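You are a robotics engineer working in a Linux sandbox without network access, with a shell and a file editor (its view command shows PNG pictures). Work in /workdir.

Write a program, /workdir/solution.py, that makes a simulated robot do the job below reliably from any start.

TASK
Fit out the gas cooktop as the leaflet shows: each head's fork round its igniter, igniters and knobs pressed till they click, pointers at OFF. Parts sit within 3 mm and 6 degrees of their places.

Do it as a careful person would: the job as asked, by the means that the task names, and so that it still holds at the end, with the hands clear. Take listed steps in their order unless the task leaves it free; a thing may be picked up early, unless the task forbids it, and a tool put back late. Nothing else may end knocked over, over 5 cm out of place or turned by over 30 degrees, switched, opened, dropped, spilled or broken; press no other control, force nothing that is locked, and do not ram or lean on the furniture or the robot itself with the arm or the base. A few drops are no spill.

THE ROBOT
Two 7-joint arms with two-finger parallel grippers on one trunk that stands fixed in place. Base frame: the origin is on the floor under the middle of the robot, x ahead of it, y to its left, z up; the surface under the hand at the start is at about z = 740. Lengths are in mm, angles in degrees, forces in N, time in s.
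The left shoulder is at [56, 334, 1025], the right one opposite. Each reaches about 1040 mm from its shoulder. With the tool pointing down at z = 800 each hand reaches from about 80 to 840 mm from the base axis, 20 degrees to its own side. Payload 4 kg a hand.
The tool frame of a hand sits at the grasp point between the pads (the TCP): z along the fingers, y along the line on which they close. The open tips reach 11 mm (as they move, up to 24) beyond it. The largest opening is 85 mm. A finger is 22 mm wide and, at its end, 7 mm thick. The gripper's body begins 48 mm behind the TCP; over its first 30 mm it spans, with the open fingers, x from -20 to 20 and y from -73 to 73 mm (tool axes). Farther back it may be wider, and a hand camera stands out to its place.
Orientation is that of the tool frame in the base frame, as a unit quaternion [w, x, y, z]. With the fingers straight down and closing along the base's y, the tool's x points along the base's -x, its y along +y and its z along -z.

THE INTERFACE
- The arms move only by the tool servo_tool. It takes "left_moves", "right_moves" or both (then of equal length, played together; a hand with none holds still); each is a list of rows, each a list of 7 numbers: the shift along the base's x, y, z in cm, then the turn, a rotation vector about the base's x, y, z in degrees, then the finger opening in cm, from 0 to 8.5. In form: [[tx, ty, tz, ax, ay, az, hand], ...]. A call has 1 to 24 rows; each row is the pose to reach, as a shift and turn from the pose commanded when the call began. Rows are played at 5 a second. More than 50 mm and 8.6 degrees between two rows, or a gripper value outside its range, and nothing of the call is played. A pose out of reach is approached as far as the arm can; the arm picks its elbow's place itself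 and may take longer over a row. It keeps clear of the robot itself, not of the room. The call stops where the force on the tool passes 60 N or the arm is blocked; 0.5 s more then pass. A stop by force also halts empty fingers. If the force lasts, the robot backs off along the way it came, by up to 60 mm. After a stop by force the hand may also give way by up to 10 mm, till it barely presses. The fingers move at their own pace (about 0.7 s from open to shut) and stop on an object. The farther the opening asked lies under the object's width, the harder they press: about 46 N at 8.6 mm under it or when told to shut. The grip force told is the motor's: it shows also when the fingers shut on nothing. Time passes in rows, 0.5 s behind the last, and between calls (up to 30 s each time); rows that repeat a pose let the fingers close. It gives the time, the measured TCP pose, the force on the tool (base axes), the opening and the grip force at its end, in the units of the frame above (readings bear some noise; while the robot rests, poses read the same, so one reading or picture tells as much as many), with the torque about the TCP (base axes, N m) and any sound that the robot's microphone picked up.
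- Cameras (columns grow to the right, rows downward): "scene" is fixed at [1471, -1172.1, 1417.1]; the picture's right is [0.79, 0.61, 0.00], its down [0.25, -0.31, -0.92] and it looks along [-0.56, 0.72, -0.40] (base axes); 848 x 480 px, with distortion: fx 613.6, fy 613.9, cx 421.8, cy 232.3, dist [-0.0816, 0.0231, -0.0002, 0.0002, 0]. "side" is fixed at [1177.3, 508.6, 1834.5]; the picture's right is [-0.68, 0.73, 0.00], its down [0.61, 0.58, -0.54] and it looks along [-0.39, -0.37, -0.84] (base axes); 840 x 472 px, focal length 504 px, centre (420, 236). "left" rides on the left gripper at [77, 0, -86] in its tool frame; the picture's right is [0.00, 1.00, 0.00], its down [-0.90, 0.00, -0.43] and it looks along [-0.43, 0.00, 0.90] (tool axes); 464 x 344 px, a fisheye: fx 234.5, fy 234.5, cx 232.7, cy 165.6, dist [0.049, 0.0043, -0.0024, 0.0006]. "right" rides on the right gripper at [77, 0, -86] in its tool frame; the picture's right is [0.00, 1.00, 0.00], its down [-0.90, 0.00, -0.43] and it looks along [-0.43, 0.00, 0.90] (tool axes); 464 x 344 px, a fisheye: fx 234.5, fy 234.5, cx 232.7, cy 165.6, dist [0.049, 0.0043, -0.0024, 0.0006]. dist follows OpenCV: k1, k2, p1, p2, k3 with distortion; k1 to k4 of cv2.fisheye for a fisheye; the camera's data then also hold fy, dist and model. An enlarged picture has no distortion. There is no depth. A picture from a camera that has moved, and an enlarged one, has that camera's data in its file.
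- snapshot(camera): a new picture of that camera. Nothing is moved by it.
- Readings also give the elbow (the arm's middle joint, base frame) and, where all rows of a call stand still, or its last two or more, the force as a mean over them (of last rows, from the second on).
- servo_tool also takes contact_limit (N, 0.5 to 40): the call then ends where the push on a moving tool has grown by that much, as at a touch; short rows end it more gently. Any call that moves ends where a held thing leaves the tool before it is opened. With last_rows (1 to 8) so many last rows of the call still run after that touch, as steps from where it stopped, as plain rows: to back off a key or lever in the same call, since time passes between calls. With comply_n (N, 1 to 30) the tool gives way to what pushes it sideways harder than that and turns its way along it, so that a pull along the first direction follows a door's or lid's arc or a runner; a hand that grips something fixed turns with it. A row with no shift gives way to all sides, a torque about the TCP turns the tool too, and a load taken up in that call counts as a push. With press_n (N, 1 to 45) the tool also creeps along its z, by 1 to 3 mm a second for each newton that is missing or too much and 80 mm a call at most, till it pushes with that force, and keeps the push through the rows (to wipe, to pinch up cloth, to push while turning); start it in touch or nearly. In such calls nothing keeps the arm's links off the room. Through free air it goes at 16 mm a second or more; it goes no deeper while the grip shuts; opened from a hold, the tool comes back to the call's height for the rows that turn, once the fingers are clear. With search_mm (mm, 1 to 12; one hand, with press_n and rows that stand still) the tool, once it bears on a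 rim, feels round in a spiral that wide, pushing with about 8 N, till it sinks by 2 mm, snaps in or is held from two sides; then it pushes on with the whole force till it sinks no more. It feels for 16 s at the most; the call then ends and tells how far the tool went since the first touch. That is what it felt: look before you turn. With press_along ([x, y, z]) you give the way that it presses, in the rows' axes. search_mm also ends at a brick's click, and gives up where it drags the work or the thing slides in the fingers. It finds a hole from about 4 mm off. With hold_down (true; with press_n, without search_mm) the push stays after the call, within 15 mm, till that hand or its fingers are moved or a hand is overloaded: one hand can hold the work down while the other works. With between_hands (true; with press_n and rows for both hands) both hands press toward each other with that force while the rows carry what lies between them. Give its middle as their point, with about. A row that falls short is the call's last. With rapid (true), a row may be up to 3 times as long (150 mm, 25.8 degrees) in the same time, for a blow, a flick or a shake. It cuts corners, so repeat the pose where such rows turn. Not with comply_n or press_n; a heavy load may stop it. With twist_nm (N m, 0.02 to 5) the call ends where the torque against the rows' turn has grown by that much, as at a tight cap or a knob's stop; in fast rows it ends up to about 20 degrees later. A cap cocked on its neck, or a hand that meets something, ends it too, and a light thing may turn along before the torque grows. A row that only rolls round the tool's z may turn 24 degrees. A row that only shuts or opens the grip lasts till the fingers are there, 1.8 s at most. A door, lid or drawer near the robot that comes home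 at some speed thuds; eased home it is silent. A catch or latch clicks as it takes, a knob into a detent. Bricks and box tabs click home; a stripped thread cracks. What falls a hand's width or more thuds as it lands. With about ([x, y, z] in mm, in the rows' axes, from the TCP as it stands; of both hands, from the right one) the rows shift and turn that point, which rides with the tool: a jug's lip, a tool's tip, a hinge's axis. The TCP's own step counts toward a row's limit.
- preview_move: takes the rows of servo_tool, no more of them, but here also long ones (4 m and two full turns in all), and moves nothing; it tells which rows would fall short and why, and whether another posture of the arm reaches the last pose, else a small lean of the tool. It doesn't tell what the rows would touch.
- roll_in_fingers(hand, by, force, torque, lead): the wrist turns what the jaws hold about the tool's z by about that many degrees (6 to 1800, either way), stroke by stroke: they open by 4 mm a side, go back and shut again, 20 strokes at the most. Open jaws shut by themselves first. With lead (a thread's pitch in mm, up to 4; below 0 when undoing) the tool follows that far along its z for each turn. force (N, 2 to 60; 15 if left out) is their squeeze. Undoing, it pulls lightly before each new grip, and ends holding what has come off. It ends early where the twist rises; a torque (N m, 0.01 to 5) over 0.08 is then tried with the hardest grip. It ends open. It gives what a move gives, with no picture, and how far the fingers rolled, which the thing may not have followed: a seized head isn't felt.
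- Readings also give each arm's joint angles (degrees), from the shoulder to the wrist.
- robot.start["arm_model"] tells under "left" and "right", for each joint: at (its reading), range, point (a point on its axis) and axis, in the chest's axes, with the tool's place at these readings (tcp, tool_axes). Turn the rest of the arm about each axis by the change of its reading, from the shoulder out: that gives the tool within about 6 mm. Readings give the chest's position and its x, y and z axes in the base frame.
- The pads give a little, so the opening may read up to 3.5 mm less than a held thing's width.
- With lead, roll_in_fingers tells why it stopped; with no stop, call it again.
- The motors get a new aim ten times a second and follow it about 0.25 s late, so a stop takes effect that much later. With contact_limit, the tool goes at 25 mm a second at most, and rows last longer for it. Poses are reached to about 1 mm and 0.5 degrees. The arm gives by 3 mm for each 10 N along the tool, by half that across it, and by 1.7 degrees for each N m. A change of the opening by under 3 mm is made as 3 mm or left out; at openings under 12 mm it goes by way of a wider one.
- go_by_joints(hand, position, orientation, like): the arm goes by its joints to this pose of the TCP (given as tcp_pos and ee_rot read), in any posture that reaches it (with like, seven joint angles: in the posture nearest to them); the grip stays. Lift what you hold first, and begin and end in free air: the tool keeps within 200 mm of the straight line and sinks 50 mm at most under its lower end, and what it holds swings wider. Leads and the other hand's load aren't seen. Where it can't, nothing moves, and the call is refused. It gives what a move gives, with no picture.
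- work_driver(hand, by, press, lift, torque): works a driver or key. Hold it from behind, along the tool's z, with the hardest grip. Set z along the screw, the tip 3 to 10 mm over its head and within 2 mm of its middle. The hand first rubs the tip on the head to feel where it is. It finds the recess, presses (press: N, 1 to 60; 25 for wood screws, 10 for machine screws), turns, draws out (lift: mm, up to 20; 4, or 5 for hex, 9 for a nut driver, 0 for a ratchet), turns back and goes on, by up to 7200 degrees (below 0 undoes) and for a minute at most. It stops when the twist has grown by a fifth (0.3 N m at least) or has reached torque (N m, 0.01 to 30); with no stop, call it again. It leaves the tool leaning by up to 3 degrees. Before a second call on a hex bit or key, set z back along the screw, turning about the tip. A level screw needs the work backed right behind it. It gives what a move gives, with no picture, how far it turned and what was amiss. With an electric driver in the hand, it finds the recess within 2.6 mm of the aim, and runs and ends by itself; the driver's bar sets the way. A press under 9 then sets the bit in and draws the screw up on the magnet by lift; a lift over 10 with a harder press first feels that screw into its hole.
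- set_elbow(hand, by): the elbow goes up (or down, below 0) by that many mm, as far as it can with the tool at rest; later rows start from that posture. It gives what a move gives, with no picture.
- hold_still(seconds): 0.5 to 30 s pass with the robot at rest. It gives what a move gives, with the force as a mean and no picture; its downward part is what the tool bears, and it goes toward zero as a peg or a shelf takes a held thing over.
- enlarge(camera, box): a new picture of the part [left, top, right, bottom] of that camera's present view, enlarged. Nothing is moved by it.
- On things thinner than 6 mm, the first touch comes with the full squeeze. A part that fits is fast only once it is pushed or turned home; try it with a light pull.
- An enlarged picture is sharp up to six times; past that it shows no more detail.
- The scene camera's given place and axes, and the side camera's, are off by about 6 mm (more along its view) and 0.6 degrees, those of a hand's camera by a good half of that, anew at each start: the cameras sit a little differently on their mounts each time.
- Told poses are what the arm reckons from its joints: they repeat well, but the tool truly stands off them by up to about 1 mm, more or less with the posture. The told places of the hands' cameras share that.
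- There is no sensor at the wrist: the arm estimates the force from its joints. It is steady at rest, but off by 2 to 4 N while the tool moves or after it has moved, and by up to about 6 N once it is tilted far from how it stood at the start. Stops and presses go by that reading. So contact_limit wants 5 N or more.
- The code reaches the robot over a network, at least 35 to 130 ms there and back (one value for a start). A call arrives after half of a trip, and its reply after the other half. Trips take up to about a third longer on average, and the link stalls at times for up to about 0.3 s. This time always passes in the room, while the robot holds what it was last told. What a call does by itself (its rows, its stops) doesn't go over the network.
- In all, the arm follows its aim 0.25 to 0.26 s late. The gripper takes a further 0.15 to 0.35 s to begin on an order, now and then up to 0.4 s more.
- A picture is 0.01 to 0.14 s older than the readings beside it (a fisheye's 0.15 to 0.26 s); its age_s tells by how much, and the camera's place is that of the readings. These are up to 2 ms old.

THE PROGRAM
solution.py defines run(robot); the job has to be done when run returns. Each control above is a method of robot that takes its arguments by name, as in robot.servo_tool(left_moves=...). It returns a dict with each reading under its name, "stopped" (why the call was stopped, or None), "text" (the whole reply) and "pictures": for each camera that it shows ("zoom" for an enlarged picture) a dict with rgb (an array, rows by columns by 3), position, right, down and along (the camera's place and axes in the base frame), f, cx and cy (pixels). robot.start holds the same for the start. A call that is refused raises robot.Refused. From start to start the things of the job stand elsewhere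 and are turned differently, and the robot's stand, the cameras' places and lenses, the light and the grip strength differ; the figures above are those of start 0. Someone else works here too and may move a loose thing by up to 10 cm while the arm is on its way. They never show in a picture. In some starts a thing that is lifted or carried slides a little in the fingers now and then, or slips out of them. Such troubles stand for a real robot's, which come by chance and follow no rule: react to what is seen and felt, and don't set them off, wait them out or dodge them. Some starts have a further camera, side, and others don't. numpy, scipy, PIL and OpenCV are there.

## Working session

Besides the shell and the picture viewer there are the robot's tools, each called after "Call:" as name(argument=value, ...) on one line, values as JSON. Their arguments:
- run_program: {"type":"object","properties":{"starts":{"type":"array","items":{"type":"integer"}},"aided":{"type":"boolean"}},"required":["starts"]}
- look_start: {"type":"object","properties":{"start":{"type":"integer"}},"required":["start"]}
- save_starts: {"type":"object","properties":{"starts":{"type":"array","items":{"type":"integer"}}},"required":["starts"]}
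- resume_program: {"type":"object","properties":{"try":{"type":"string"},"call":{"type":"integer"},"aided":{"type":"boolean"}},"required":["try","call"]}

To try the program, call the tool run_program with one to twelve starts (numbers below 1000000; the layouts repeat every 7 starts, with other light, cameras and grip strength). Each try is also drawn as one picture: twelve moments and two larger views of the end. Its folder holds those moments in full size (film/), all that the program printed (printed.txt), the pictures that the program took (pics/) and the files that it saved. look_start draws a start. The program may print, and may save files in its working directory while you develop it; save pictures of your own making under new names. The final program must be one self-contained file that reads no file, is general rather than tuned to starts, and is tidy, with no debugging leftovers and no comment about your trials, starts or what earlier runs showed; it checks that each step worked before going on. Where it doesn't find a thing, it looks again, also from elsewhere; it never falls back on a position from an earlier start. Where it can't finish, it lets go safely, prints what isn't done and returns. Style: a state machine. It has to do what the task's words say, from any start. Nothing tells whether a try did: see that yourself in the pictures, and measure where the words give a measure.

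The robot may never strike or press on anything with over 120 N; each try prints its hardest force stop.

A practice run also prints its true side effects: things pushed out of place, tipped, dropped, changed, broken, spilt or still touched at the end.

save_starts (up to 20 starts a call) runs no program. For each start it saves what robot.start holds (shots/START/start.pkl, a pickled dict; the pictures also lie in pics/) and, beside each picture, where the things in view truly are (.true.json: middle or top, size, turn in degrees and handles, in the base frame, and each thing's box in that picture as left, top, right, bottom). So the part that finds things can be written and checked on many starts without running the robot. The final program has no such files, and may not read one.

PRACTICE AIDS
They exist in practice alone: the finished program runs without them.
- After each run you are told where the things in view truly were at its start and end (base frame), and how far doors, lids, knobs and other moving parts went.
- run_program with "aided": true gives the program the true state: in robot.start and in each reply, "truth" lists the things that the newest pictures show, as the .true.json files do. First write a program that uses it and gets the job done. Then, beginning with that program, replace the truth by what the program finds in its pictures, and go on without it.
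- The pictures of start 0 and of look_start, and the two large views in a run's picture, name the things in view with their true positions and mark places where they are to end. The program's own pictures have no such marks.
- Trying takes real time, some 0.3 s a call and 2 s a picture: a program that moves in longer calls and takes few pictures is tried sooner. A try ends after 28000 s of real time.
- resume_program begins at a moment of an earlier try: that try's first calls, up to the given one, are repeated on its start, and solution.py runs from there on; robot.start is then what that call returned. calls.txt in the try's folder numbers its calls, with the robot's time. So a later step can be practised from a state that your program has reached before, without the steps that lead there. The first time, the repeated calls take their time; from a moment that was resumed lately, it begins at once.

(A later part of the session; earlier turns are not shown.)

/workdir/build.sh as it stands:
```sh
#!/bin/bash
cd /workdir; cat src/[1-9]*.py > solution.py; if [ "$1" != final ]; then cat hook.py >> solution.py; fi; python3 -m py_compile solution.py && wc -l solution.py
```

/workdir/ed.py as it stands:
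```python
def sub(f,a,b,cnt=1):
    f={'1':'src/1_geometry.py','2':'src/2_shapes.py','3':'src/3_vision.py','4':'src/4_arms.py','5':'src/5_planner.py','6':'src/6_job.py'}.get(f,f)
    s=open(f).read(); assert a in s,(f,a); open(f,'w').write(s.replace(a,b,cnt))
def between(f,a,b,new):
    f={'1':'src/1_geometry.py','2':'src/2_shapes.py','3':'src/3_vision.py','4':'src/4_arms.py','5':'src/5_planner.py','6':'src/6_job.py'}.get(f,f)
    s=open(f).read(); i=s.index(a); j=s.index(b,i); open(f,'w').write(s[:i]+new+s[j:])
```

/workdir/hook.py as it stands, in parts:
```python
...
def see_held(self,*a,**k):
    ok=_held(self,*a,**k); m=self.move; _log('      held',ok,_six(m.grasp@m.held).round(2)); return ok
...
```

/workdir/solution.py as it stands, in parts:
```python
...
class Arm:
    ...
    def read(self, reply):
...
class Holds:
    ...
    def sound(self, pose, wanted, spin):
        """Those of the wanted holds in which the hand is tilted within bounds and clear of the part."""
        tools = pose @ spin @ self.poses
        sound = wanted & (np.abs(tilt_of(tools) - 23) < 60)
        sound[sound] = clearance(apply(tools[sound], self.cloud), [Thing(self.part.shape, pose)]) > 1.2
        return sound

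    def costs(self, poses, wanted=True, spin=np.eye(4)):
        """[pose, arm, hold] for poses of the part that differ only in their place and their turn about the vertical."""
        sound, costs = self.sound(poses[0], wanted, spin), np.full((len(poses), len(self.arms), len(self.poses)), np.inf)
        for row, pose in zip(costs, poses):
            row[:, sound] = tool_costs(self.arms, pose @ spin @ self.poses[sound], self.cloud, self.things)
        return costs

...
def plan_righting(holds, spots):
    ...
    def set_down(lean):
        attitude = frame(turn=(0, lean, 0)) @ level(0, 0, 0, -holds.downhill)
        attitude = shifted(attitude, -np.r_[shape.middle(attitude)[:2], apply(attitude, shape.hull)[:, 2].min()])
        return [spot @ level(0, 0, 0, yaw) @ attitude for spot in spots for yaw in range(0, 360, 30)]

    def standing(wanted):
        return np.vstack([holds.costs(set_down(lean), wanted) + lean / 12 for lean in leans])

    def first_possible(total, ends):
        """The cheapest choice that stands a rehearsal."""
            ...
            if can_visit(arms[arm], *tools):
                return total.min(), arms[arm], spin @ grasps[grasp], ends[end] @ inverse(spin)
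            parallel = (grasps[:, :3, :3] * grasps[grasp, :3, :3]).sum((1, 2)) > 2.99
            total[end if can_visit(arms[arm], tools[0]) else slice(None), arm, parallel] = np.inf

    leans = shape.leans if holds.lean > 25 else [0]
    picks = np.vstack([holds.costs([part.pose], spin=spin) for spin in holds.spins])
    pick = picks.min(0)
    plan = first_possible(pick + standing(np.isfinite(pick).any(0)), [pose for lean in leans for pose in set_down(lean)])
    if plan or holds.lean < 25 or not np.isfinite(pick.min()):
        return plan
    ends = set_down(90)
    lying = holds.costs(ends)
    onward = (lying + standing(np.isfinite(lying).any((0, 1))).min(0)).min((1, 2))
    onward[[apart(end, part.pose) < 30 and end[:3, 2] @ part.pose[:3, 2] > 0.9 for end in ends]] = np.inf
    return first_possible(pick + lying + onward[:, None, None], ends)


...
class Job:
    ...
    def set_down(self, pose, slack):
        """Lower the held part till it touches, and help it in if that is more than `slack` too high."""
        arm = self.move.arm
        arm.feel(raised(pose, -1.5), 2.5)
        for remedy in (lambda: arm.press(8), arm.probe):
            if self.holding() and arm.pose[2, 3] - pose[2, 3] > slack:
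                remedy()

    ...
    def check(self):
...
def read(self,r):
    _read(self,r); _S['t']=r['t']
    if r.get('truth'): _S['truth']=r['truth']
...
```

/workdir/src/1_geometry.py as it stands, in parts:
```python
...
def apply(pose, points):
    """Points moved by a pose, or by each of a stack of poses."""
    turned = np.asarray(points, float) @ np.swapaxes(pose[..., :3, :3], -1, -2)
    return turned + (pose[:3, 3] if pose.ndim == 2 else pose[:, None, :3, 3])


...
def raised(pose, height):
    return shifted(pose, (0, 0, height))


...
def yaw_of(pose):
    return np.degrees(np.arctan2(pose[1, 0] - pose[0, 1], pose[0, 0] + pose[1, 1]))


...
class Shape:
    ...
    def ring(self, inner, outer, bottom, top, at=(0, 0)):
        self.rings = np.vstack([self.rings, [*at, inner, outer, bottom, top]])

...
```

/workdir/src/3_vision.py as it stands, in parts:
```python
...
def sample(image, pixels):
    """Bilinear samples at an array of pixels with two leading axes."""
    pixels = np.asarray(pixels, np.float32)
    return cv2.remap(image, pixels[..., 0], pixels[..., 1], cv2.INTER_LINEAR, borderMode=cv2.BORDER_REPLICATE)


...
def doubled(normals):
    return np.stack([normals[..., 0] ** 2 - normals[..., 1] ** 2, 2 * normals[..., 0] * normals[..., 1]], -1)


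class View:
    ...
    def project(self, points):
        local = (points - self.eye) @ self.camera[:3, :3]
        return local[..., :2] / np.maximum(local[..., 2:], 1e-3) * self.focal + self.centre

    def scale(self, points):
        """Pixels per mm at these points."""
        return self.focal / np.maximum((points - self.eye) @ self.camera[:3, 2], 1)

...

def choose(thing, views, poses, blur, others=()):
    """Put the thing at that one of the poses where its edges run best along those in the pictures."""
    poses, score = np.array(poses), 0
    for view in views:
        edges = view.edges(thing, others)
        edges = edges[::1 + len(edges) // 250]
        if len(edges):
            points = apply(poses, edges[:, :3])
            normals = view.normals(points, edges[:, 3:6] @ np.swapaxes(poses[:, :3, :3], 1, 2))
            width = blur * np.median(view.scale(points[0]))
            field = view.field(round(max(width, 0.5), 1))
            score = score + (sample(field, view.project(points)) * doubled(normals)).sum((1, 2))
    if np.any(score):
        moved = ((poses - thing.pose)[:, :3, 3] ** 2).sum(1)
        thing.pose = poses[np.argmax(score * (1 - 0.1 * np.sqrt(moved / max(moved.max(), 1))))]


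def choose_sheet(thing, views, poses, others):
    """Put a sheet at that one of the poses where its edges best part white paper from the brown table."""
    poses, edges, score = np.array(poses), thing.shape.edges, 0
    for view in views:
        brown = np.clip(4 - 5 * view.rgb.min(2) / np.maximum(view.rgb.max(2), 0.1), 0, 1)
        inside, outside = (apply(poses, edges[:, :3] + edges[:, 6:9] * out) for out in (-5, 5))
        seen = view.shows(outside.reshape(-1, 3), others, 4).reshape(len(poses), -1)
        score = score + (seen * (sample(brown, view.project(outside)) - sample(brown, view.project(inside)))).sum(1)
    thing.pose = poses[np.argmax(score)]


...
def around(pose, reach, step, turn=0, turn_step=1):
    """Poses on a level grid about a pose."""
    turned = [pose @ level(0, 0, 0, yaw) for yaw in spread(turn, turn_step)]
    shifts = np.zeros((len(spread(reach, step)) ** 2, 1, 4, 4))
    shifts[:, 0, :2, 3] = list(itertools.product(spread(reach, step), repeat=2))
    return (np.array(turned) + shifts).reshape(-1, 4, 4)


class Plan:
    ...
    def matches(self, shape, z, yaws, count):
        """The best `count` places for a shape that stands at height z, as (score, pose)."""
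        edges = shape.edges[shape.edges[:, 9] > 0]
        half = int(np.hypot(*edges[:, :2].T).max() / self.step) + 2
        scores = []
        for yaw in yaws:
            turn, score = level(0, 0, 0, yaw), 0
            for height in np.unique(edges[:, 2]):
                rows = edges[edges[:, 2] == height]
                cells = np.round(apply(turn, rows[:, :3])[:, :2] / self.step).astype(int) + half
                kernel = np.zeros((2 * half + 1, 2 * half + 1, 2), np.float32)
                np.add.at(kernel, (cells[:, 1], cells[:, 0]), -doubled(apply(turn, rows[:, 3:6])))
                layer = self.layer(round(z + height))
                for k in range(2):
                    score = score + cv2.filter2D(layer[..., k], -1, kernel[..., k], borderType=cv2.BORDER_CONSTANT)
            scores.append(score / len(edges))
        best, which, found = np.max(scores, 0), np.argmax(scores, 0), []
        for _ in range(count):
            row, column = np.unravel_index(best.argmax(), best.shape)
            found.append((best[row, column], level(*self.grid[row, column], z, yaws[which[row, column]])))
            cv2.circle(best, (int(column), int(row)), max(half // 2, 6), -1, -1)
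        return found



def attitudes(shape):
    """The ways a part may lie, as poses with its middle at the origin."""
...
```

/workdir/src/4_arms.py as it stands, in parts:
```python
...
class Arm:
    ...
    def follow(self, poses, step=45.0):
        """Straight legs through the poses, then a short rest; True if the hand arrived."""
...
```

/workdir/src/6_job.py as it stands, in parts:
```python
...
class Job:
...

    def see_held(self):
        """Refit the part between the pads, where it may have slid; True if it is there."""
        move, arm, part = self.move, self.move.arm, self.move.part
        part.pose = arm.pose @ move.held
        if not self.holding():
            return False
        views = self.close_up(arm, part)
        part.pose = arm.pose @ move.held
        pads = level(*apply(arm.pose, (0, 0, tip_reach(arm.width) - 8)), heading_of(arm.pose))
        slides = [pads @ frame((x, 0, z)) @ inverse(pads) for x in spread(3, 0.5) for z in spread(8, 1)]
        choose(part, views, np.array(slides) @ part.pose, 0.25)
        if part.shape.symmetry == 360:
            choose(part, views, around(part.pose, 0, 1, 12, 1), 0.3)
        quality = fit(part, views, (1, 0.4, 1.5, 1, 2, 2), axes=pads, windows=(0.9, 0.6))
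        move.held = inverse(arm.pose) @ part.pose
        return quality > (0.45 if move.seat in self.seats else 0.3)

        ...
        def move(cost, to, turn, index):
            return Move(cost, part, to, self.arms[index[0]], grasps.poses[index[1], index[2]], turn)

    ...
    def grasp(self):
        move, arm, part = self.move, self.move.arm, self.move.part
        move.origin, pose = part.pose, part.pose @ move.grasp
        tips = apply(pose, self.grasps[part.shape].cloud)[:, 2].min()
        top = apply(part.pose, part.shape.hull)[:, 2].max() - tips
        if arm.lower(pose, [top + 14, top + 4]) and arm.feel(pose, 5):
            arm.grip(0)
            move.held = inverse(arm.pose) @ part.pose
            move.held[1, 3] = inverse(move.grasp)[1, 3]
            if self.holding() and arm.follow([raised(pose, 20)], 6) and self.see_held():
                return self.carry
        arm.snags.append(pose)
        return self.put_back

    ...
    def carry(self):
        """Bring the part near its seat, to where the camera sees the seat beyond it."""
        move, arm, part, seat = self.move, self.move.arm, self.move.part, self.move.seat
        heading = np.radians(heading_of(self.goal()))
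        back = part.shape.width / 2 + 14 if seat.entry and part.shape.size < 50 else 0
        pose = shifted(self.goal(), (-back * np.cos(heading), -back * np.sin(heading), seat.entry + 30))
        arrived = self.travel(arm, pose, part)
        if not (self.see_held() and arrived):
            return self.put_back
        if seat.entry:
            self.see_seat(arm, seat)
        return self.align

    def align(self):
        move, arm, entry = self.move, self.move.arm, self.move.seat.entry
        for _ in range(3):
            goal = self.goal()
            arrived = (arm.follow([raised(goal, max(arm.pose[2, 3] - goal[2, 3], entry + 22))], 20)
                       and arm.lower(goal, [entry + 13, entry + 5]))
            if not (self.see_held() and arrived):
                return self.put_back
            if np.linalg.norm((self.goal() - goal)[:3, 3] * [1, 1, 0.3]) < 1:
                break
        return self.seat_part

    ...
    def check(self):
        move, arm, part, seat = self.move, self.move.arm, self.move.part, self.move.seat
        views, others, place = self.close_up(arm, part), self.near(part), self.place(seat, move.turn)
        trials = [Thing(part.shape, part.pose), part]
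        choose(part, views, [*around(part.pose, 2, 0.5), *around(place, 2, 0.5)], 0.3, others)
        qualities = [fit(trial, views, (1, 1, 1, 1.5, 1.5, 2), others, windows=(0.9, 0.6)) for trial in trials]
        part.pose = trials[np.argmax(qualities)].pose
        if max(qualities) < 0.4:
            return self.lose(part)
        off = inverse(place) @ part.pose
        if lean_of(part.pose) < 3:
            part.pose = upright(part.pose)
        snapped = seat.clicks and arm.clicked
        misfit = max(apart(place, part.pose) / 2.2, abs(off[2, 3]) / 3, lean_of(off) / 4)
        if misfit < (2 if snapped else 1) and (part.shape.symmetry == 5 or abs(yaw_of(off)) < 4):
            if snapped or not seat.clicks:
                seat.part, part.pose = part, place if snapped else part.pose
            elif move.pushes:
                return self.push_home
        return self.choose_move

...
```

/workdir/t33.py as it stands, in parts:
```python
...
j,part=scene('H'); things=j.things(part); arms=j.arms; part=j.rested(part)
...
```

```bash
cd /workdir && python3 - <<'E'
from ed import *
between('3','def choose(thing','def choose_sheet','''def choose(thing, views, poses, blur, others=(), reluctance=0.0):
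    """Put the thing at that one of the poses where its edges run best along those in the pictures.

    reluctance: the share by which a turned pose has to match better than the present one."""
    poses, score = np.array(poses), 0
    for view in views:
        edges = view.edges(thing, others)
        edges = edges[::1 + len(edges) // 250]
        if len(edges):
            points = apply(poses, edges[:, :3])
            normals = view.normals(points, edges[:, 3:6] @ np.swapaxes(poses[:, :3, :3], 1, 2))
            width = blur * np.median(view.scale(points[0]))
            field = view.field(round(max(width, 0.5), 1))
            score = score + (sample(field, view.project(points)) * doubled(normals)).sum((1, 2))
    if np.any(score):
        turned, _, _, moved = np.linalg.norm(poses - thing.pose, axis=1).T
        doubt = 0.1 * moved / max(moved.max(), 1) + reluctance * np.minimum(np.degrees(turned) / 2, 1)
        thing.pose = poses[np.argmax(score * (1 - doubt))]


''')
sub('6','''    def see_held(self):
        """Refit the part between the pads, where it may have slid; True if it is there."""''','''    def see_held(self, reluctance=0.06):
        """Refit the part between the pads, where it may have slid or turned; True if it is there."""''')
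sub('6','around(part.pose, 0, 1, 12, 1), 0.3)','around(part.pose, 0, 1, 12, 1), 0.3, reluctance=reluctance)')
sub('6','arm.follow([raised(pose, 20)], 6) and self.see_held():','arm.follow([raised(pose, 20)], 6) and self.see_held(0.02):')
sub('6','''        choose(part, views, [*around(part.pose, 2, 0.5), *around(place, 2, 0.5)], 0.3, others)
''','''        turn = 6 if part.shape.symmetry == 360 else 0
        choose(part, views, [*around(part.pose, 2, 0.5), *around(place, 2, 0.5, turn, 2)], 0.3, others)
''')
sub('6','abs(yaw_of(off)) < 4)','abs(yaw_of(off)) < 5)')
sub('3','''        return found



def attitudes''','''        return found


def attitudes''')
E
cat hook.py; cat odd.sh sm.sh; ./build.sh; awk 'length>120{print FILENAME": "FNR": "length}' src/*.py
```

```text
# ======== development hook
import pickle as _pk, time as _tm, traceback as _tb, os as _os
np.set_printoptions(precision=2,suppress=True,linewidth=250)
_L=open('log.txt','w'); _S=dict(t=0,n=0,truth=None,job=None,state='',pics=[],call=0)
def _log(*a): print(*a,file=_L,flush=True)
def _pv(T): return np.r_[T[:3,3],yaw_of(T),lean_of(T)]
def _six(T): return np.r_[T[:3,3],Rotation.from_matrix(T[:3,:3]).as_rotvec(degrees=True)]
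_read=Arm.read
def read(self,r):
    _read(self,r); _S['t']=r['t']
    if r.get('truth'): _S['truth']=r['truth']
Arm.read=read
_servo=Arm.servo
def servo(self,poses,**o):
    ok=_servo(self,poses,**o); d=(self.pose-poses[-1])[:3,3]; r=_S['last']
    _log('   #%d %.1f %s n%d %s'%(_S['call'],_S['t'],self.name[0],len(poses),o or ''),self.pose[:3,3].round(1),'h%.0f t%.0f'%(heading_of(self.pose),180-lean_of(self.pose)),'err',d.round(1),'%.1f'%np.linalg.norm(turn_between(self.pose,poses[-1])),'F',r[self.name+'_ft_force'],'w',self.width,self.squeeze,'q',self.joints.round(),'el',np.round(r[self.name+'_elbow']),r.get('heard') or '',self.stopped or '',[l for l in r['text'].split('\n') if not l.startswith(('left','right','chest','t:','heard','stopped','truth'))] or '')
    return ok
Arm.servo=servo
class _Spy:
    def __init__(s,r): s._r=r
    def __getattr__(s,k):
        f=getattr(s._r,k)
        if k in('start','Refused'): return f
        def g(**kw):
            r=f(**kw); _S['call']+=1
            if k!='enlarge': _S['last']=r
            if r.get('truth'): _S['truth']=r['truth']
            if k=='enlarge': _S['pic']=r['pictures']['zoom']
            return r
        return g
_picture=Arm.picture
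def picture(self,box):
    v=_picture(self,box); p=_S['pic']; v.id=len(_S['pics'])
    _S['pics'].append(dict(jpg=cv2.imencode('.jpg',np.ascontiguousarray(p['rgb'][...,::-1]),[cv2.IMWRITE_JPEG_QUALITY,97,cv2.IMWRITE_JPEG_SAMPLING_FACTOR,cv2.IMWRITE_JPEG_SAMPLING_FACTOR_444])[1],f=p['f'],cx=p['cx'],cy=p['cy'],camera=v.camera,tool=self.pose,w=self.width,state=_S['state'],call=_S['call'],truth=_S['truth']))
    return v
Arm.picture=picture
_fit=fit; _F=[]
_TN={'grate':'pan grate','knob':'burner knob','cooktop':'gas cooktop',**{k+' head':k+' burner head' for k in BURNERS},**{k+' cap':k+' burner cap' for k in BURNERS}}
def fit(thing,views,sigma,others=(),axes=None,*a,**kw):
    p0=thing.pose; q=_fit(thing,views,sigma,others,axes,*a,**kw)
    if _S.get('quiet'): return q
    tr=_vs(thing)
    _F.append(dict(name=thing.shape.name,before=p0,after=thing.pose,q=q,views=[v.id for v in views],state=_S['state'],others=[(o.shape.name,o.pose) for o in others],sigma=sigma,axes=axes))
    _log('      fit%d %s v%s q%.2f'%(len(_F)-1,thing.shape.name,[v.id for v in views],q),_pv(thing.pose).round(1),tr)
    return q
_held=Job.see_held
def see_held(self,*a,**k):
    ok=_held(self,*a,**k); m=self.move; _log('      held',ok,_six(m.grasp@m.held).round(2)); return ok
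Job.see_held=see_held
_settle=settle
def settle(*a):
    _S['quiet']=True
    try: return _settle(*a)
    finally: _S['quiet']=False
def _vs(thing):
    T=[t for t in (_S['truth'] or []) if t['name']==_TN.get(thing.shape.name,thing.shape.name)]
    if not T: return ''
    c=apply(thing.pose,(0,8.5 if 'head' in thing.shape.name else 0,getattr(thing.shape,'height',-28)/2)); t=min(T,key=lambda t:np.linalg.norm(c-t['centre']))
    return '| vs truth %s yaw %.1f tilt %s'%((c-t['centre']).round(1),wrap(yaw_of(thing.pose)-t['yaw'],max(getattr(thing.shape,'symmetry',360),1)),t.get('tilt'))
_inspect=Job.inspect
def inspect(self,part,spot):
    n=len(_S['pics']); ok=_inspect(self,part,spot); V=list(range(n,len(_S['pics'])))
    _S.setdefault('insp',[]).append(dict(name=part.shape.name,spot=spot,views=V,things=[(o.shape.name,o.pose) for o in self.things(part)],pose=part.pose,truth=_S['truth']))
    _log('   INSPECT%d'%(len(_S['insp'])-1),part.shape.name,spot.round(),'v',V,ok,*([_pv(part.pose).round(1),_vs(part)] if ok else [])); return ok
Job.inspect=inspect
_look_round=Job.look_round
def look_round(self,spots,radius,distance,count):
    arm,views=_look_round(self,spots,radius,distance,count)
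    if distance==330: _S.setdefault('hunts',[]).append(dict(name=next(p for p in self.loose() if p.pose is None and (self.unsearched[p] or 1)).shape.name,tiles=spots,views=[[v.id for v in V] for V in views],things=[(o.shape.name,o.pose) for o in self.things()],truth=_S['truth'],insp=len(_S.get('insp',[])))); _log('   HUNT%d'%(len(_S['hunts'])-1),np.mean(spots,0).round())
    return arm,views
Job.look_round=look_round
_forget=Job.forget
def forget(self,part): _log('   FORGET',part.shape.name,_pv(part.pose).round()); _forget(self,part)
Job.forget=forget
_T0=_tm.time()
def _wrap(name):
    f=getattr(Job,name)
    def g(self):
        _S['state']=name; m=self.move; c0=_tm.process_time(); n=len(_S['pics'])
        _log('%s t=%.0f real=%.0f'%(name.upper(),_S['t'],_tm.time()-_T0),*([m.seat.name if m.seat else 'drag %s'%m.stroke.round(),'/',m.part.shape.name,'/',m.arm.name,'lean %.0f'%lean_of(m.part.pose),'cost %.1f'%m.cost] if name in('approach','drag') else []))
        if name=='choose_move': _S.setdefault('scenes',[]).append(dict(call=_S['call'],t=_S['t'],things=[(o.shape.name,o.pose) for o in self.things()],seated=[s.name for s in self.seats if s.part]))
        try: nxt=f(self)
        except self.robot.Refused as e: _log('   REFUSED',str(e)[:300]); raise
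        if name=='check' and m.part.pose is not None: _log('   RESULT',m.seat.name,'OK' if m.seat.part else 'NOT','click' if m.arm.clicked and m.seat.clicks else '',_pv(inverse(self.place(m.seat,m.turn))@m.part.pose).round(1))
        if name in('survey','hunt') and any(p.pose is None for p in self.parts): _log('   lost:',[p.shape.name for p in self.parts if p.pose is None],'views',n,len(_S['pics']))
        if name=='find_cooktop' and self.leaflet.pose is not None: _log('   leaflet',_pv(self.leaflet.pose),'table',self.over_table(0))
        return nxt
    g.__name__=name; setattr(Job,name,g)
def _hook():
    for n in 'set_up find_cooktop survey hunt choose_move drag approach grasp put_back carry align seat_part release check push_home finish report'.split(): _wrap(n)
def run(robot):
    _hook()
    try: Job(_Spy(robot)).run()
    except BaseException: _log(_tb.format_exc()); raise
    finally: _pk.dump(dict(pics=_S['pics'],fits=_F,insp=_S.get('insp'),scenes=_S.get('scenes'),hunts=_S.get('hunts')),open('log.pkl','wb'))
#!/bin/bash
# only the moves that were not plain
for d in "$@"; do ./sm.sh $d | grep -v -E '^t=[0-9]+ [a-z ]+ cost [0-9.]+ OK( click)? \[[^]]*\]$' | grep -v '^$'; cat runs/$d/printed.txt | tail -2; done
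#!/bin/bash
# one line per move
for d in "$@"; do echo "== $d"; awk '/^(APPROACH|DRAG)/{s=$0; sub(/^[A-Z]* /,"",s); sub(/real=[0-9]* /,"",s); sub(/lean 0 /,"",s); n=split(s,a,"/"); printf "\n%s %s", a[1], a[3]; next} /RESULT/{s=$0; sub(/.*(OK|NOT)/,"",s); printf " %s%s", ($0~/ OK /?"OK":"NOT"), s} /^PUT_BACK/{printf " PUT_BACK"} /^PUSH_HOME/{printf " PUSH"} /search_mm/{printf " probe"} /left the tool/{printf " SLIP"} /  held False/{printf " heldF"} /^DROP/{printf " DROP"} /^GIVEUP/{printf " GIVEUP"} /FORGET/{printf " FORGET(%s)",$2} /INSPECT/{printf " insp%s", ($0~/True/?"+":"-")} /REFUSED/{printf " REFUSED"} /lost: \[.+\]/{printf " hunt"} /Traceback/{printf " CRASH"} END{print ""}' runs/$d/log.txt | tr -s ' '; tail -1 runs/$d/log.txt | cut -c1-60; done
1932 solution.py
src/5_planner.py: 97: 121
src/5_planner.py: 134: 121
```

```bash
cd /workdir && python3 - <<'E'
from ed import *
sub('5','''        sound, costs = self.sound(poses[0], wanted, spin), np.full((len(poses), len(self.arms), len(self.poses)), np.inf)
''','''        sound = self.sound(poses[0], wanted, spin)
        costs = np.full((len(poses), len(self.arms), len(self.poses)), np.inf)
''')
sub('5','''    plan = first_possible(pick + standing(np.isfinite(pick).any(0)), [pose for lean in leans for pose in set_down(lean)])
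''','''    ends = [pose for lean in leans for pose in set_down(lean)]
    plan = first_possible(pick + standing(np.isfinite(pick).any(0)), ends)
''')
s=open('src/1_geometry.py').read()
open('src/1_geometry.py','w').write('''"""Fits out a gas cooktop in the leaflet's order: igniters, heads, flame ring, caps, knobs, grates, wok ring.

The hand cameras find each thing by fitting the edges of its shape to their pictures. The state machine (Job) moves
one part at a time: approach, grasp, carry, align, seat, release, check. A part that is not where it should be is
searched for, stood up if it has fallen, and taken again.
"""
'''+s)
import glob,re
for f in glob.glob('src/*.py'):
    s=open(f).read().strip('\n')+'\n'
    s=re.sub(r'\n{4,}','\n\n\n',s)
    open(f,'w').write(s+('' if '6_' in f else '\n\n'))
E
head -12 src/2_shapes.py; ./build.sh final; python3 - <<'E'
import re,ast,collections
s=open('/workdir/solution.py').read()
print([i for i,m in enumerate(re.finditer(r'\n{4,}',s))])
t=ast.parse(s)
names=collections.Counter(re.findall(r'[A-Za-z_]\w*',s))
for n in ast.walk(t):
    if isinstance(n,(ast.FunctionDef,ast.ClassDef)) and names[n.name]<2: print('unused',n.name)
    if isinstance(n,ast.Attribute) and isinstance(n.ctx,ast.Store) and names[n.attr]<2: print('attr',n.attr)
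    if isinstance(n,ast.Name) and isinstance(n.ctx,ast.Store) and names[n.id]<2: print('var',n.id)
    if isinstance(n,ast.FunctionDef):
        st={x.id for x in ast.walk(n) if isinstance(x,ast.Name) and isinstance(x.ctx,ast.Store)}|{a.arg for a in n.args.args}
        ld={x.id for x in ast.walk(n) if isinstance(x,ast.Name) and isinstance(x.ctx,ast.Load)}
        if st-ld-{'_','self'}: print(n.name,st-ld)
E
./build.sh; for i in 0 1 2 3 4 5 6; do timeout 500 python3 t12.py $i 2>&1 | tail -1 | cut -c1-200; done
```

```text
# Parts have their origin in the middle of their underside; +y is the fork's or the pointer's side.
# symmetry: the turn after which a part is the same again (5 for round ones); size: its radius;
# top: radius and height of a spot on its upper face; width: what the jaws close on;
# low: how near to its underside the finger tips go; grips: (x, heading) of the places to take it by;
# turns: in how many steps round its axis these repeat; bands: heights at which to take it when it has fallen;
# leans: how it may lean when it is let go, and still come to stand.

PLATE = 46.0
BURNERS = {'large': (-105, 75, 31), 'medium': (105, 110, 26), 'small': (105, -90, 21)}   # x, y, radius
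PLAY = 9.0          # how much wider than a part the jaws open
SPINDLES = [(-171, -160), (-109, -160), (-47, -160)]

1846 solution.py
[]
carry {'move'}
align {'move', '_'}
1943 solution.py
[] 18 moves, least room 47, 22s
[] 18 moves, least room 30, 14s
[] 18 moves, least room 47, 21s
[] 19 moves, least room 28, 21s
[] 20 moves, least room 38, 16s
[] 19 moves, least room 42, 19s
[] 19 moves, least room 35, 29s
```

```bash
cd /workdir && python3 - <<'E'
from ed import *
sub('6','''        move, arm, part, seat = self.move, self.move.arm, self.move.part, self.move.seat
        heading =''','''        arm, part, seat = self.move.arm, self.move.part, self.move.seat
        heading =''')
sub('6','''        move, arm, entry = self.move, self.move.arm, self.move.seat.entry
''','''        arm, entry = self.move.arm, self.move.seat.entry
''')
sub('2','# Parts have their origin','''# ---------------------------------------------------------------- the things of the job

# Parts have their origin''')
E
./build.sh; cp -r src old/src_022
```

```text
1945 solution.py
```

Call:
run_program(starts=[100,101,102,103,104,105,106])

```text
start 100: the program ran to its end; ended at 812 s after 515 calls; force stops 0; side effects: none; picture: runs/022_start100/film.png
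truly, at the start (base frame, mm): gas cooktop middle [666.0, -10.0, 772.0], turned 90.0 degrees; large burner head middle [783.0, -316.0, 746.0], turned 81.0 degrees; large burner cap middle [419.0, -288.0, 746.0], turned 97.0 degrees; pan grate middle [779.0, -477.0, 766.0], turned 79.0 degrees; medium burner head middle [679.0, -315.0, 746.0], turned 83.0 degrees; medium burner cap middle [631.0, 280.0, 746.0], turned 82.0 degrees; pan grate middle [478.0, -443.0, 766.0], turned 96.0 degrees; small burner head middle [564.0, -283.0, 746.0], turned 104.0 degrees; small burner cap middle [454.0, 258.0, 746.0], turned 91.0 degrees; pan grate middle [484.0, 453.0, 766.0], turned 93.0 degrees; flame ring middle [707.0, 362.0, 747.0], turned 88.0 degrees; wok ring middle [696.0, 489.0, 752.0], turned 96.0 degrees; igniter middle [785.0, 275.0, 763.0], turned 90.0 degrees; burner knob middle [914.0, 274.0, 752.0], turned 81.0 degrees; igniter middle [740.0, 275.0, 763.0], turned 90.0 degrees; burner knob middle [857.0, 432.0, 752.0], turned 88.0 degrees
truly, at the end (base frame, mm): gas cooktop middle [666.0, -10.0, 772.0], turned 90.0 degrees; large burner head middle [583.0, -115.0, 800.0], turned 90.0 degrees; large burner cap middle [592.0, -115.0, 815.0], turned 172.0 degrees; pan grate middle [592.0, -115.0, 812.0], turned 90.0 degrees; medium burner head middle [547.0, 94.0, 801.0], turned 94.0 degrees; medium burner cap middle [556.0, 95.0, 808.0], turned 76.0 degrees; pan grate middle [556.0, 95.0, 812.0], turned 90.0 degrees; small burner head middle [747.0, 96.0, 800.0], turned 90.0 degrees; small burner cap middle [755.0, 96.0, 807.0], turned 147.0 degrees; pan grate middle [757.0, 95.0, 812.0], turned 90.0 degrees; flame ring middle [592.0, -115.0, 807.0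], turned 58.0 degrees; wok ring middle [592.0, -116.0, 844.0], turned -1.0 degrees; igniter middle [722.0, 95.0, 804.0], turned 76.0 degrees; burner knob middle [827.0, -179.0, 803.0], turned 89.0 degrees; igniter middle [548.0, -116.0, 804.0], turned 57.0 degrees; burner knob middle [826.0, -55.0, 803.0], turned 90.0 degrees
The cooktop is fitted out.

start 101: the program ran to its end; ended at 792 s after 493 calls; force stops 0; side effects: none; picture: runs/022_start101/film.png
truly, at the start (base frame, mm): gas cooktop middle [678.0, -9.0, 772.0], turned 85.0 degrees; large burner head middle [776.0, -307.0, 746.0], turned 95.0 degrees; large burner cap middle [468.0, -312.0, 746.0], turned 65.0 degrees; pan grate middle [748.0, -468.0, 766.0], turned 80.0 degrees; medium burner head middle [680.0, -287.0, 746.0], turned 91.0 degrees; medium burner cap middle [608.0, 303.0, 746.0], turned 84.0 degrees; pan grate middle [468.0, -485.0, 766.0], turned 95.0 degrees; small burner head middle [592.0, -313.0, 746.0], turned 106.0 degrees; small burner cap middle [501.0, 280.0, 746.0], turned 79.0 degrees; pan grate middle [493.0, 461.0, 766.0], turned 75.0 degrees; flame ring middle [666.0, 394.0, 747.0], turned 79.0 degrees; wok ring middle [693.0, 551.0, 752.0], turned 88.0 degrees; igniter middle [785.0, 275.0, 763.0], turned 90.0 degrees; burner knob middle [808.0, 335.0, 752.0], turned 63.0 degrees; igniter middle [740.0, 275.0, 763.0], turned 90.0 degrees; burner knob middle [884.0, 367.0, 752.0], turned 77.0 degrees
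truly, at the end (base frame, mm): gas cooktop middle [678.0, -9.0, 772.0], turned 85.0 degrees; large burner head middle [587.0, -107.0, 801.0], turned 87.0 degrees; large burner cap middle [594.0, -108.0, 816.0], turned 80.0 degrees; pan grate middle [577.0, 105.0, 812.0], turned 85.0 degrees; medium burner head middle [568.0, 105.0, 801.0], turned 88.0 degrees; medium burner cap middle [576.0, 105.0, 808.0], turned 69.0 degrees; pan grate middle [594.0, -107.0, 812.0], turned 86.0 degrees; small burner head middle [768.0, 90.0, 800.0], turned 86.0 degrees; small burner cap middle [776.0, 89.0, 807.0], turned 119.0 degrees; pan grate middle [777.0, 88.0, 812.0], turned 85.0 degrees; flame ring middle [595.0, -108.0, 808.0], turned 54.0 degrees; wok ring middle [594.0, -107.0, 844.0], turned -5.0 degrees; igniter middle [743.0, 91.0, 804.0], turned 77.0 degrees; burner knob middle [824.0, -191.0, 803.0], turned 85.0 degrees; igniter middle [539.0, 108.0, 804.0], turned 71.0 degrees; burner knob middle [834.0, -67.0, 803.0], turned 85.0 degrees
The cooktop is fitted out.

start 102: the program ran to its end; ended at 850 s after 519 calls; force stops 0; side effects: none; picture: runs/022_start102/film.png
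truly, at the start (base frame, mm): gas cooktop middle [689.0, -4.0, 772.0], turned 94.0 degrees; large burner head middle [790.0, -299.0, 746.0], turned 67.0 degrees; large burner cap middle [455.0, -300.0, 746.0], turned 90.0 degrees; pan grate middle [769.0, -465.0, 766.0], turned 84.0 degrees; medium burner head middle [678.0, -313.0, 746.0], turned 109.0 degrees; medium burner cap middle [624.0, 306.0, 746.0], turned 81.0 degrees; pan grate middle [493.0, -469.0, 766.0], turned 83.0 degrees; small burner head middle [586.0, -303.0, 746.0], turned 94.0 degrees; small burner cap middle [445.0, 297.0, 746.0], turned 78.0 degrees; pan grate middle [489.0, 478.0, 766.0], turned 96.0 degrees; flame ring middle [699.0, 395.0, 747.0], turned 86.0 degrees; wok ring middle [683.0, 542.0, 752.0], turned 104.0 degrees; igniter middle [785.0, 275.0, 763.0], turned 90.0 degrees; burner knob middle [856.0, 340.0, 752.0], turned 74.0 degrees; igniter middle [740.0, 275.0, 763.0], turned 90.0 degrees; burner knob middle [773.0, 422.0, 752.0], turned 90.0 degrees
truly, at the end (base frame, mm): gas cooktop middle [689.0, -4.0, 772.0], turned 94.0 degrees; large burner head middle [613.0, -115.0, 800.0], turned 94.0 degrees; large burner cap middle [623.0, -115.0, 815.0], turned 146.0 degrees; pan grate middle [622.0, -114.0, 812.0], turned 94.0 degrees; medium burner head middle [563.0, 92.0, 800.0], turned 94.0 degrees; medium burner cap middle [572.0, 93.0, 807.0], turned 75.0 degrees; pan grate middle [571.0, 92.0, 812.0], turned 94.0 degrees; small burner head middle [762.0, 107.0, 800.0], turned 94.0 degrees; small burner cap middle [770.0, 107.0, 807.0], turned 148.0 degrees; pan grate middle [771.0, 106.0, 812.0], turned 94.0 degrees; flame ring middle [622.0, -115.0, 807.0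], turned 40.0 degrees; wok ring middle [622.0, -115.0, 844.0], turned 3.0 degrees; igniter middle [738.0, 104.0, 804.0], turned 76.0 degrees; burner knob middle [856.0, -100.0, 803.0], turned 95.0 degrees; igniter middle [579.0, -118.0, 804.0], turned 56.0 degrees; burner knob middle [852.0, -39.0, 803.0], turned 94.0 degrees
The cooktop is fitted out.

start 103: the program ran to its end; ended at 750 s after 478 calls; force stops 0; side effects: none; picture: runs/022_start103/film.png
truly, at the start (base frame, mm): gas cooktop middle [689.0, -13.0, 772.0], turned 89.0 degrees; large burner head middle [825.0, -297.0, 746.0], turned 103.0 degrees; large burner cap middle [510.0, -312.0, 746.0], turned 92.0 degrees; pan grate middle [737.0, -451.0, 766.0], turned 86.0 degrees; medium burner head middle [692.0, -293.0, 746.0], turned 59.0 degrees; medium burner cap middle [611.0, 289.0, 746.0], turned 81.0 degrees; pan grate middle [509.0, -492.0, 766.0], turned 90.0 degrees; small burner head middle [595.0, -304.0, 746.0], turned 93.0 degrees; small burner cap middle [500.0, 277.0, 746.0], turned 105.0 degrees; pan grate middle [506.0, 469.0, 766.0], turned 123.0 degrees; flame ring middle [691.0, 398.0, 747.0], turned 102.0 degrees; wok ring middle [705.0, 530.0, 752.0], turned 90.0 degrees; igniter middle [785.0, 275.0, 763.0], turned 90.0 degrees; burner knob middle [869.0, 291.0, 752.0], turned 89.0 degrees; igniter middle [740.0, 275.0, 763.0], turned 90.0 degrees; burner knob middle [774.0, 344.0, 752.0], turned 84.0 degrees
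truly, at the end (base frame, mm): gas cooktop middle [689.0, -13.0, 772.0], turned 89.0 degrees; large burner head middle [603.0, -117.0, 800.0], turned 89.0 degrees; large burner cap middle [612.0, -117.0, 815.0], turned 111.0 degrees; pan grate middle [580.0, 93.0, 812.0], turned 90.0 degrees; medium burner head middle [572.0, 94.0, 800.0], turned 89.0 degrees; medium burner cap middle [581.0, 94.0, 807.0], turned 65.0 degrees; pan grate middle [612.0, -118.0, 812.0], turned 89.0 degrees; small burner head middle [772.0, 90.0, 800.0], turned 90.0 degrees; small burner cap middle [781.0, 90.0, 807.0], turned 150.0 degrees; pan grate middle [781.0, 91.0, 812.0], turned 89.0 degrees; flame ring middle [613.0, -117.0, 807.0], turned 51.0 degrees; wok ring middle [613.0, -117.0, 844.0], turned 0.0 degrees; igniter middle [747.0, 91.0, 804.0], turned 76.0 degrees; burner knob middle [848.0, -62.0, 803.0], turned 89.0 degrees; igniter middle [542.0, 94.0, 804.0], turned 70.0 degrees; burner knob middle [847.0, -124.0, 803.0], turned 89.0 degrees
The cooktop is fitted out.

start 104: the program ran to its end; ended at 736 s after 469 calls; force stops 0; side effects: none; picture: runs/022_start104/film.png
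truly, at the start (base frame, mm): gas cooktop middle [692.0, -5.0, 772.0], turned 94.0 degrees; large burner head middle [781.0, -295.0, 746.0], turned 84.0 degrees; large burner cap middle [481.0, -295.0, 746.0], turned 101.0 degrees; pan grate middle [764.0, -466.0, 766.0], turned 69.0 degrees; medium burner head middle [683.0, -290.0, 746.0], turned 81.0 degrees; medium burner cap middle [639.0, 282.0, 746.0], turned 98.0 degrees; pan grate middle [466.0, -464.0, 766.0], turned 71.0 degrees; small burner head middle [583.0, -281.0, 746.0], turned 95.0 degrees; small burner cap middle [563.0, 305.0, 746.0], turned 73.0 degrees; pan grate middle [513.0, 445.0, 766.0], turned 93.0 degrees; flame ring middle [682.0, 372.0, 747.0], turned 62.0 degrees; wok ring middle [698.0, 537.0, 752.0], turned 90.0 degrees; igniter middle [785.0, 275.0, 763.0], turned 90.0 degrees; burner knob middle [896.0, 294.0, 752.0], turned 77.0 degrees; igniter middle [740.0, 275.0, 763.0], turned 90.0 degrees; burner knob middle [768.0, 405.0, 752.0], turned 119.0 degrees
truly, at the end (base frame, mm): gas cooktop middle [692.0, -5.0, 772.0], turned 94.0 degrees; large burner head middle [616.0, -115.0, 800.0], turned 94.0 degrees; large burner cap middle [624.0, -114.0, 815.0], turned 90.0 degrees; pan grate middle [624.0, -115.0, 812.0], turned 94.0 degrees; medium burner head middle [567.0, 92.0, 800.0], turned 93.0 degrees; medium burner cap middle [575.0, 93.0, 807.0], turned 86.0 degrees; pan grate middle [575.0, 92.0, 812.0], turned 94.0 degrees; small burner head middle [766.0, 106.0, 800.0], turned 94.0 degrees; small burner cap middle [774.0, 107.0, 807.0], turned 92.0 degrees; pan grate middle [775.0, 107.0, 812.0], turned 94.0 degrees; flame ring middle [625.0, -114.0, 807.0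], turned 11.0 degrees; wok ring middle [624.0, -115.0, 844.0], turned 3.0 degrees; igniter middle [741.0, 104.0, 804.0], turned 75.0 degrees; burner knob middle [855.0, -39.0, 803.0], turned 95.0 degrees; igniter middle [537.0, 90.0, 804.0], turned 71.0 degrees; burner knob middle [863.0, -163.0, 803.0], turned 95.0 degrees
The cooktop is fitted out.

start 105: the program ran to its end; ended at 778 s after 482 calls; force stops 0; side effects: none; picture: runs/022_start105/film.png
truly, at the start (base frame, mm): gas cooktop middle [657.0, -15.0, 772.0], turned 88.0 degrees; large burner head middle [782.0, -295.0, 746.0], turned 94.0 degrees; large burner cap middle [490.0, -304.0, 746.0], turned 82.0 degrees; pan grate middle [820.0, -466.0, 766.0], turned 65.0 degrees; medium burner head middle [683.0, -296.0, 746.0], turned 101.0 degrees; medium burner cap middle [635.0, 284.0, 746.0], turned 75.0 degrees; pan grate middle [552.0, -503.0, 766.0], turned 100.0 degrees; small burner head middle [577.0, -328.0, 746.0], turned 95.0 degrees; small burner cap middle [484.0, 268.0, 746.0], turned 57.0 degrees; pan grate middle [510.0, 477.0, 766.0], turned 102.0 degrees; flame ring middle [725.0, 337.0, 747.0], turned 86.0 degrees; wok ring middle [696.0, 563.0, 752.0], turned 89.0 degrees; igniter middle [785.0, 275.0, 763.0], turned 90.0 degrees; burner knob middle [868.0, 309.0, 752.0], turned 93.0 degrees; igniter middle [740.0, 275.0, 763.0], turned 90.0 degrees; burner knob middle [903.0, 394.0, 752.0], turned 86.0 degrees
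truly, at the end (base frame, mm): gas cooktop middle [657.0, -15.0, 772.0], turned 88.0 degrees; large burner head middle [570.0, -117.0, 800.0], turned 88.0 degrees; large burner cap middle [578.0, -118.0, 815.0], turned 65.0 degrees; pan grate middle [579.0, -118.0, 812.0], turned 88.0 degrees; medium burner head middle [541.0, 93.0, 801.0], turned 92.0 degrees; medium burner cap middle [550.0, 94.0, 808.0], turned 52.0 degrees; pan grate middle [550.0, 93.0, 812.0], turned 88.0 degrees; small burner head middle [741.0, 88.0, 800.0], turned 88.0 degrees; small burner cap middle [750.0, 87.0, 807.0], turned 85.0 degrees; pan grate middle [750.0, 87.0, 812.0], turned 88.0 degrees; flame ring middle [578.0, -118.0, 807.0], turned -10.0 degrees; wok ring middle [579.0, -117.0, 844.0], turned -2.0 degrees; igniter middle [717.0, 88.0, 804.0], turned 74.0 degrees; burner knob middle [815.0, -66.0, 803.0], turned 89.0 degrees; igniter middle [512.0, 94.0, 804.0], turned 70.0 degrees; burner knob middle [813.0, -128.0, 803.0], turned 88.0 degrees
The cooktop is fitted out.

start 106: the program ran to its end; ended at 73 s after 34 calls; force stops 0; side effects: none; picture: runs/022_start106/film.png
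truly, at the start (base frame, mm): gas cooktop middle [655.0, 12.0, 772.0], turned 90.0 degrees; large burner head middle [805.0, -306.0, 746.0], turned 78.0 degrees; large burner cap middle [412.0, -279.0, 746.0], turned 80.0 degrees; pan grate middle [769.0, -488.0, 766.0], turned 79.0 degrees; medium burner head middle [682.0, -275.0, 746.0], turned 87.0 degrees; medium burner cap middle [608.0, 322.0, 746.0], turned 74.0 degrees; pan grate middle [478.0, -460.0, 766.0], turned 98.0 degrees; small burner head middle [581.0, -260.0, 746.0], turned 95.0 degrees; small burner cap middle [514.0, 290.0, 746.0], turned 106.0 degrees; pan grate middle [450.0, 458.0, 766.0], turned 90.0 degrees; flame ring middle [693.0, 380.0, 747.0], turned 97.0 degrees; wok ring middle [664.0, 495.0, 752.0], turned 85.0 degrees; igniter middle [785.0, 275.0, 763.0], turned 90.0 degrees; burner knob middle [909.0, 331.0, 752.0], turned 88.0 degrees; igniter middle [740.0, 275.0, 763.0], turned 90.0 degrees; burner knob middle [786.0, 337.0, 752.0], turned 92.0 degrees
truly, at the end (base frame, mm): gas cooktop middle [655.0, 12.0, 772.0], turned 90.0 degrees; large burner head middle [805.0, -306.0, 746.0], turned 78.0 degrees; large burner cap middle [412.0, -279.0, 746.0], turned 80.0 degrees; pan grate middle [769.0, -488.0, 766.0], turned 79.0 degrees; medium burner head middle [682.0, -275.0, 746.0], turned 87.0 degrees; medium burner cap middle [608.0, 322.0, 746.0], turned 74.0 degrees; pan grate middle [478.0, -460.0, 766.0], turned 98.0 degrees; small burner head middle [581.0, -260.0, 746.0], turned 95.0 degrees; small burner cap middle [514.0, 290.0, 746.0], turned 106.0 degrees; pan grate middle [450.0, 458.0, 766.0], turned 90.0 degrees; flame ring middle [693.0, 380.0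, 747.0], turned 97.0 degrees; wok ring middle [664.0, 495.0, 752.0], turned 85.0 degrees; igniter middle [785.0, 275.0, 763.0], turned 90.0 degrees; burner knob middle [909.0, 331.0, 752.0], turned 88.0 degrees; igniter middle [740.0, 275.0, 763.0], turned 90.0 degrees; burner knob middle [786.0, 337.0, 752.0], turned 92.0 degrees
Not done: large igniter, medium igniter, small igniter, large head, medium head, small head, flame ring, large cap, medium cap, small cap, large knob, medium knob, small knob, large grate, medium grate, small grate, wok ring
```

```bash
cd /workdir && cut -c1-330 runs/022_start106/log.txt | head -70; ./odd.sh 022_start10{0,1,2,3,4,5}
```

```text
SET_UP t=0 real=1
   #1 2.0 l n4  [ 501.1  376.3 1079.7] h180 t0 err [-0.2 -0.1 -0.3] 0.0 F [-0.2, -0.2, -0.2] w 85.2 0.1 q [  33.   25.   62.   80.  -22.   88. -152.] el [ 220.  236. 1402.]   
      fit0 hand v[0, 1] q0.99 [ 541.4  433.7 1056.5 -179.6  170.1] 
      fit1 hand v[0, 1] q0.99 [ 541.4  433.7 1056.6  179.2  170.4] 
   #7 15.9 r n6  [ 526.1 -133.7 1079.9] h-180 t0 err [-0.2  0.4 -0.1] 0.0 F [-0.2, -1.7, -1.7] w 85.2 0.1 q [  2.  32. -40.  64.  20.  91. 143.] el [ 280. -329. 1384.]   
      fit2 hand v[2, 3] q0.91 [ 541.5 -433.5 1057.6 -178.8  170.1] 
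      fit3 hand v[2, 3] q0.98 [ 541.6 -433.5 1057.3  177.   169.9] 
FIND_COOKTOP t=27 real=18
   #15 30.3 l n14  [ 599.1   89.8 1040. ] h-20 t10 err [-0.9 -0.2  0. ] 0.4 F [0.4, 0.2, -0.6] w 85.2 0.2 q [26. 32.  4. 64. -2. 74. -3.] el [ 263.  236. 1381.]   
   #17 33.8 l n14  [ 539.7  429.4 1059.3] h-0 t10 err [-0.3 -0.6 -0.7] 0.2 F [0.5, -0.6, 0.3] w 85.2 0.0 q [-5. 18. 12. 84. -7. 69. 18.] el [ 188.  346. 1425.]   
   #18 37.1 r n14  [ 600.4  -86.9 1039.7] h20 t10 err [ 0.4  3.1 -0.3] 0.2 F [0.2, -1.2, -0.6] w 85.2 0.0 q [26. 32.  3. 64. -1. 74. -3.] el [ 265. -234. 1380.]   
      fit4 cooktop v[6, 7] q0.49 [654.   10.8 783.7  90.4   0. ] 
   #20 41.0 r n14  [ 540.2 -427.6 1060.7] h-0 t10 err [0.2 2.4 0.7] 0.3 F [0.7, -1.0, -0.3] w 85.2 0.0 q [-5. 18. 12. 83. -7. 70. 17.] el [ 189. -346. 1425.]   
   #21 44.5 l n15  [ 680.5   90.2 1040.1] h-20 t10 err [0.5 0.2 0.1] 0.2 F [0.0, 0.5, 0.7] w 85.2 0.0 q [23. 45.  5. 41. -4. 84.  1.] el [ 336.  219. 1322.]   
   #23 48.1 l n15  [ 538.9  429.4 1060.1] h0 t10 err [-1.1 -0.6  0.1] 0.3 F [0.6, -0.1, -0.3] w 85.2 0.0 q [-5. 18. 12. 84. -7. 69. 18.] el [ 187.  346. 1426.]   
   #24 51.7 r n15  [ 679.9  -90.1 1040. ] h20 t10 err [-0.1 -0.1  0. ] 0.2 F [0.5, -1.9, 0.5] w 85.2 0.1 q [23. 45.  5. 42. -4. 84.  1.] el [ 335. -220. 1324.]   
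      fit5 cooktop v[6, 7, 8, 9] q0.45 [654.2  10.8 783.5  90.3   0. ] 
   #26 56.0 r n15  [ 541.1 -428.1 1060.6] h-0 t10 err [1.1 1.9 0.6] 0.2 F [0.0, -1.1, -0.1] w 85.2 0.0 q [-5. 18. 12. 83. -7. 70. 17.] el [ 189. -347. 1425.]   
   #27 59.4 l n14  [ 539.8   90.  1039.9] h-20 t10 err [-0.2  0.  -0.1] 0.1 F [0.5, 0.0, -0.2] w 85.2 0.0 q [28. 25.  2. 77.  0. 69. -7.] el [ 217.  252. 1407.]   
   #29 62.8 l n14  [ 539.5  430.  1059.4] h-0 t10 err [-0.5  0.  -0.6] 0.3 F [-0.6, 1.0, 0.0] w 85.2 0.0 q [-5. 18. 12. 84. -7. 70. 18.] el [ 190.  346. 1425.]   
   #30 66.2 r n14  [ 539.6  -89.4 1040.3] h20 t10 err [-0.4  0.6  0.3] 0.2 F [0.6, -1.0, 0.9] w 85.2 0.2 q [28. 25.  2. 77.  1. 69. -7.] el [ 217. -252. 1407.]   
      fit6 cooktop v[6, 7, 8, 9, 10, 11] q0.46 [654.5  10.9 783.5  90.2   0. ] 
FINISH t=66 real=47
   #32 70.4 r n14  [ 540.5 -428.  1059.9] h0 t10 err [ 0.5  2.  -0.1] 0.5 F [0.6, -0.6, -1.1] w 85.2 0.1 q [-5. 18. 12. 84. -7. 70. 18.] el [ 189. -346. 1425.]   
   #33 71.8 l n4  [ 539.4  430.  1060.9] h-0 t10 err [-0.6  0.   0.9] 0.2 F [-0.2, 1.5, -0.7] w 85.2 0.0 q [-5. 18. 12. 83. -7. 70. 18.] el [ 190.  346. 1425.]   
   #34 73.2 r n4  [ 539.7 -429.9 1060.2] h-0 t10 err [-0.3  0.1  0.2] 0.5 F [0.5, -0.5, -1.3] w 85.2 0.0 q [-4. 18. 12. 84. -6. 69. 17.] el [ 188. -345. 1425.]   
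REPORT t=73 real=50
== 022_start100
t=406 small knob left cost 2.7 PUT_BACK FORGET(knob) insp+
t=492 large knob right cost 0.8 NOT [0.1 0.6 0.4 0.2 0. ] PUSH OK click [ 0. 0. 0. -0. 0.]
t=555 small knob left cost 2.4 NOT [-0.4 0.4 1.8 0.1 0. ] PUSH OK click [-0. -0. 0. 0. 0.]
t=618 medium knob left cost 6.1 NOT [-0.3 -0. 1.5 0.3 0. ] PUSH OK click [-0. 0. 0. 0. 0.]
REPORT t=812 real=940
The cooktop is fitted out.
== 022_start101
t=410 small knob left cost 3.1 NOT [ 0.3 -0. 0.1 -0.6 0. ] PUSH OK click [-0. 0. 0. 0. 0.]
t=496 large knob right cost 0.3 NOT [ 0. 0.4 0. -0.2 0. ] PUSH OK click [ 0. 0. 0. -0. 0.]
t=592 medium knob right cost 2.6 NOT [ 0.5 0.2 0.8 -0.4 0. ] PUSH OK click [-0. 0. 0. 0. 0.]
REPORT t=792 real=890
The cooktop is fitted out.
== 022_start102
t=343 large cap right cost 1.6 PUT_BACK FORGET(large) insp+
t=400 large cap right lean 2 cost 2.4 OK [ 0.5 -1. -0.5 0. 0. ]
t=480 small knob left cost 2.9 NOT [ 0.1 0.2 1.3 -0.1 0. ] PUSH OK click [0. 0. 0. 0. 0.]
t=565 medium knob right cost 1.7 NOT [-0.4 -0.1 1.2 -0.2 0. ] PUSH OK click [0. 0. 0. 0. 0.]
REPORT t=850 real=960
The cooktop is fitted out.
== 022_start103
t=480 large knob right cost 0.7 NOT [ 0.2 0.3 0.6 -0.4 0. ] PUSH OK click [ 0. 0. 0. -0. 0.]
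REPORT t=750 real=862
The cooktop is fitted out.
== 022_start104
t=536 large knob right cost 1.7 NOT [ 0. 0.4 0.2 -0.4 0. ] PUSH OK click [ 0. 0. 0. -0. 0.]
REPORT t=736 real=854
The cooktop is fitted out.
== 022_start105
t=417 small knob left cost 2.0 NOT [0.1 0.2 0.3 0. 0. ] PUSH OK click [ 0. 0. 0. -0. 0.]
t=502 large knob right cost 0.9 NOT [-0.7 0.4 -0.2 0. 0. ] PUSH OK click [0. 0. 0. 0. 0.]
t=558 medium knob left cost 5.0 NOT [-0.2 0.1 1.3 -0.1 0. ] PUSH OK click [-0. 0. 0. -0. 0.]
REPORT t=778 real=873
The cooktop is fitted out.
```

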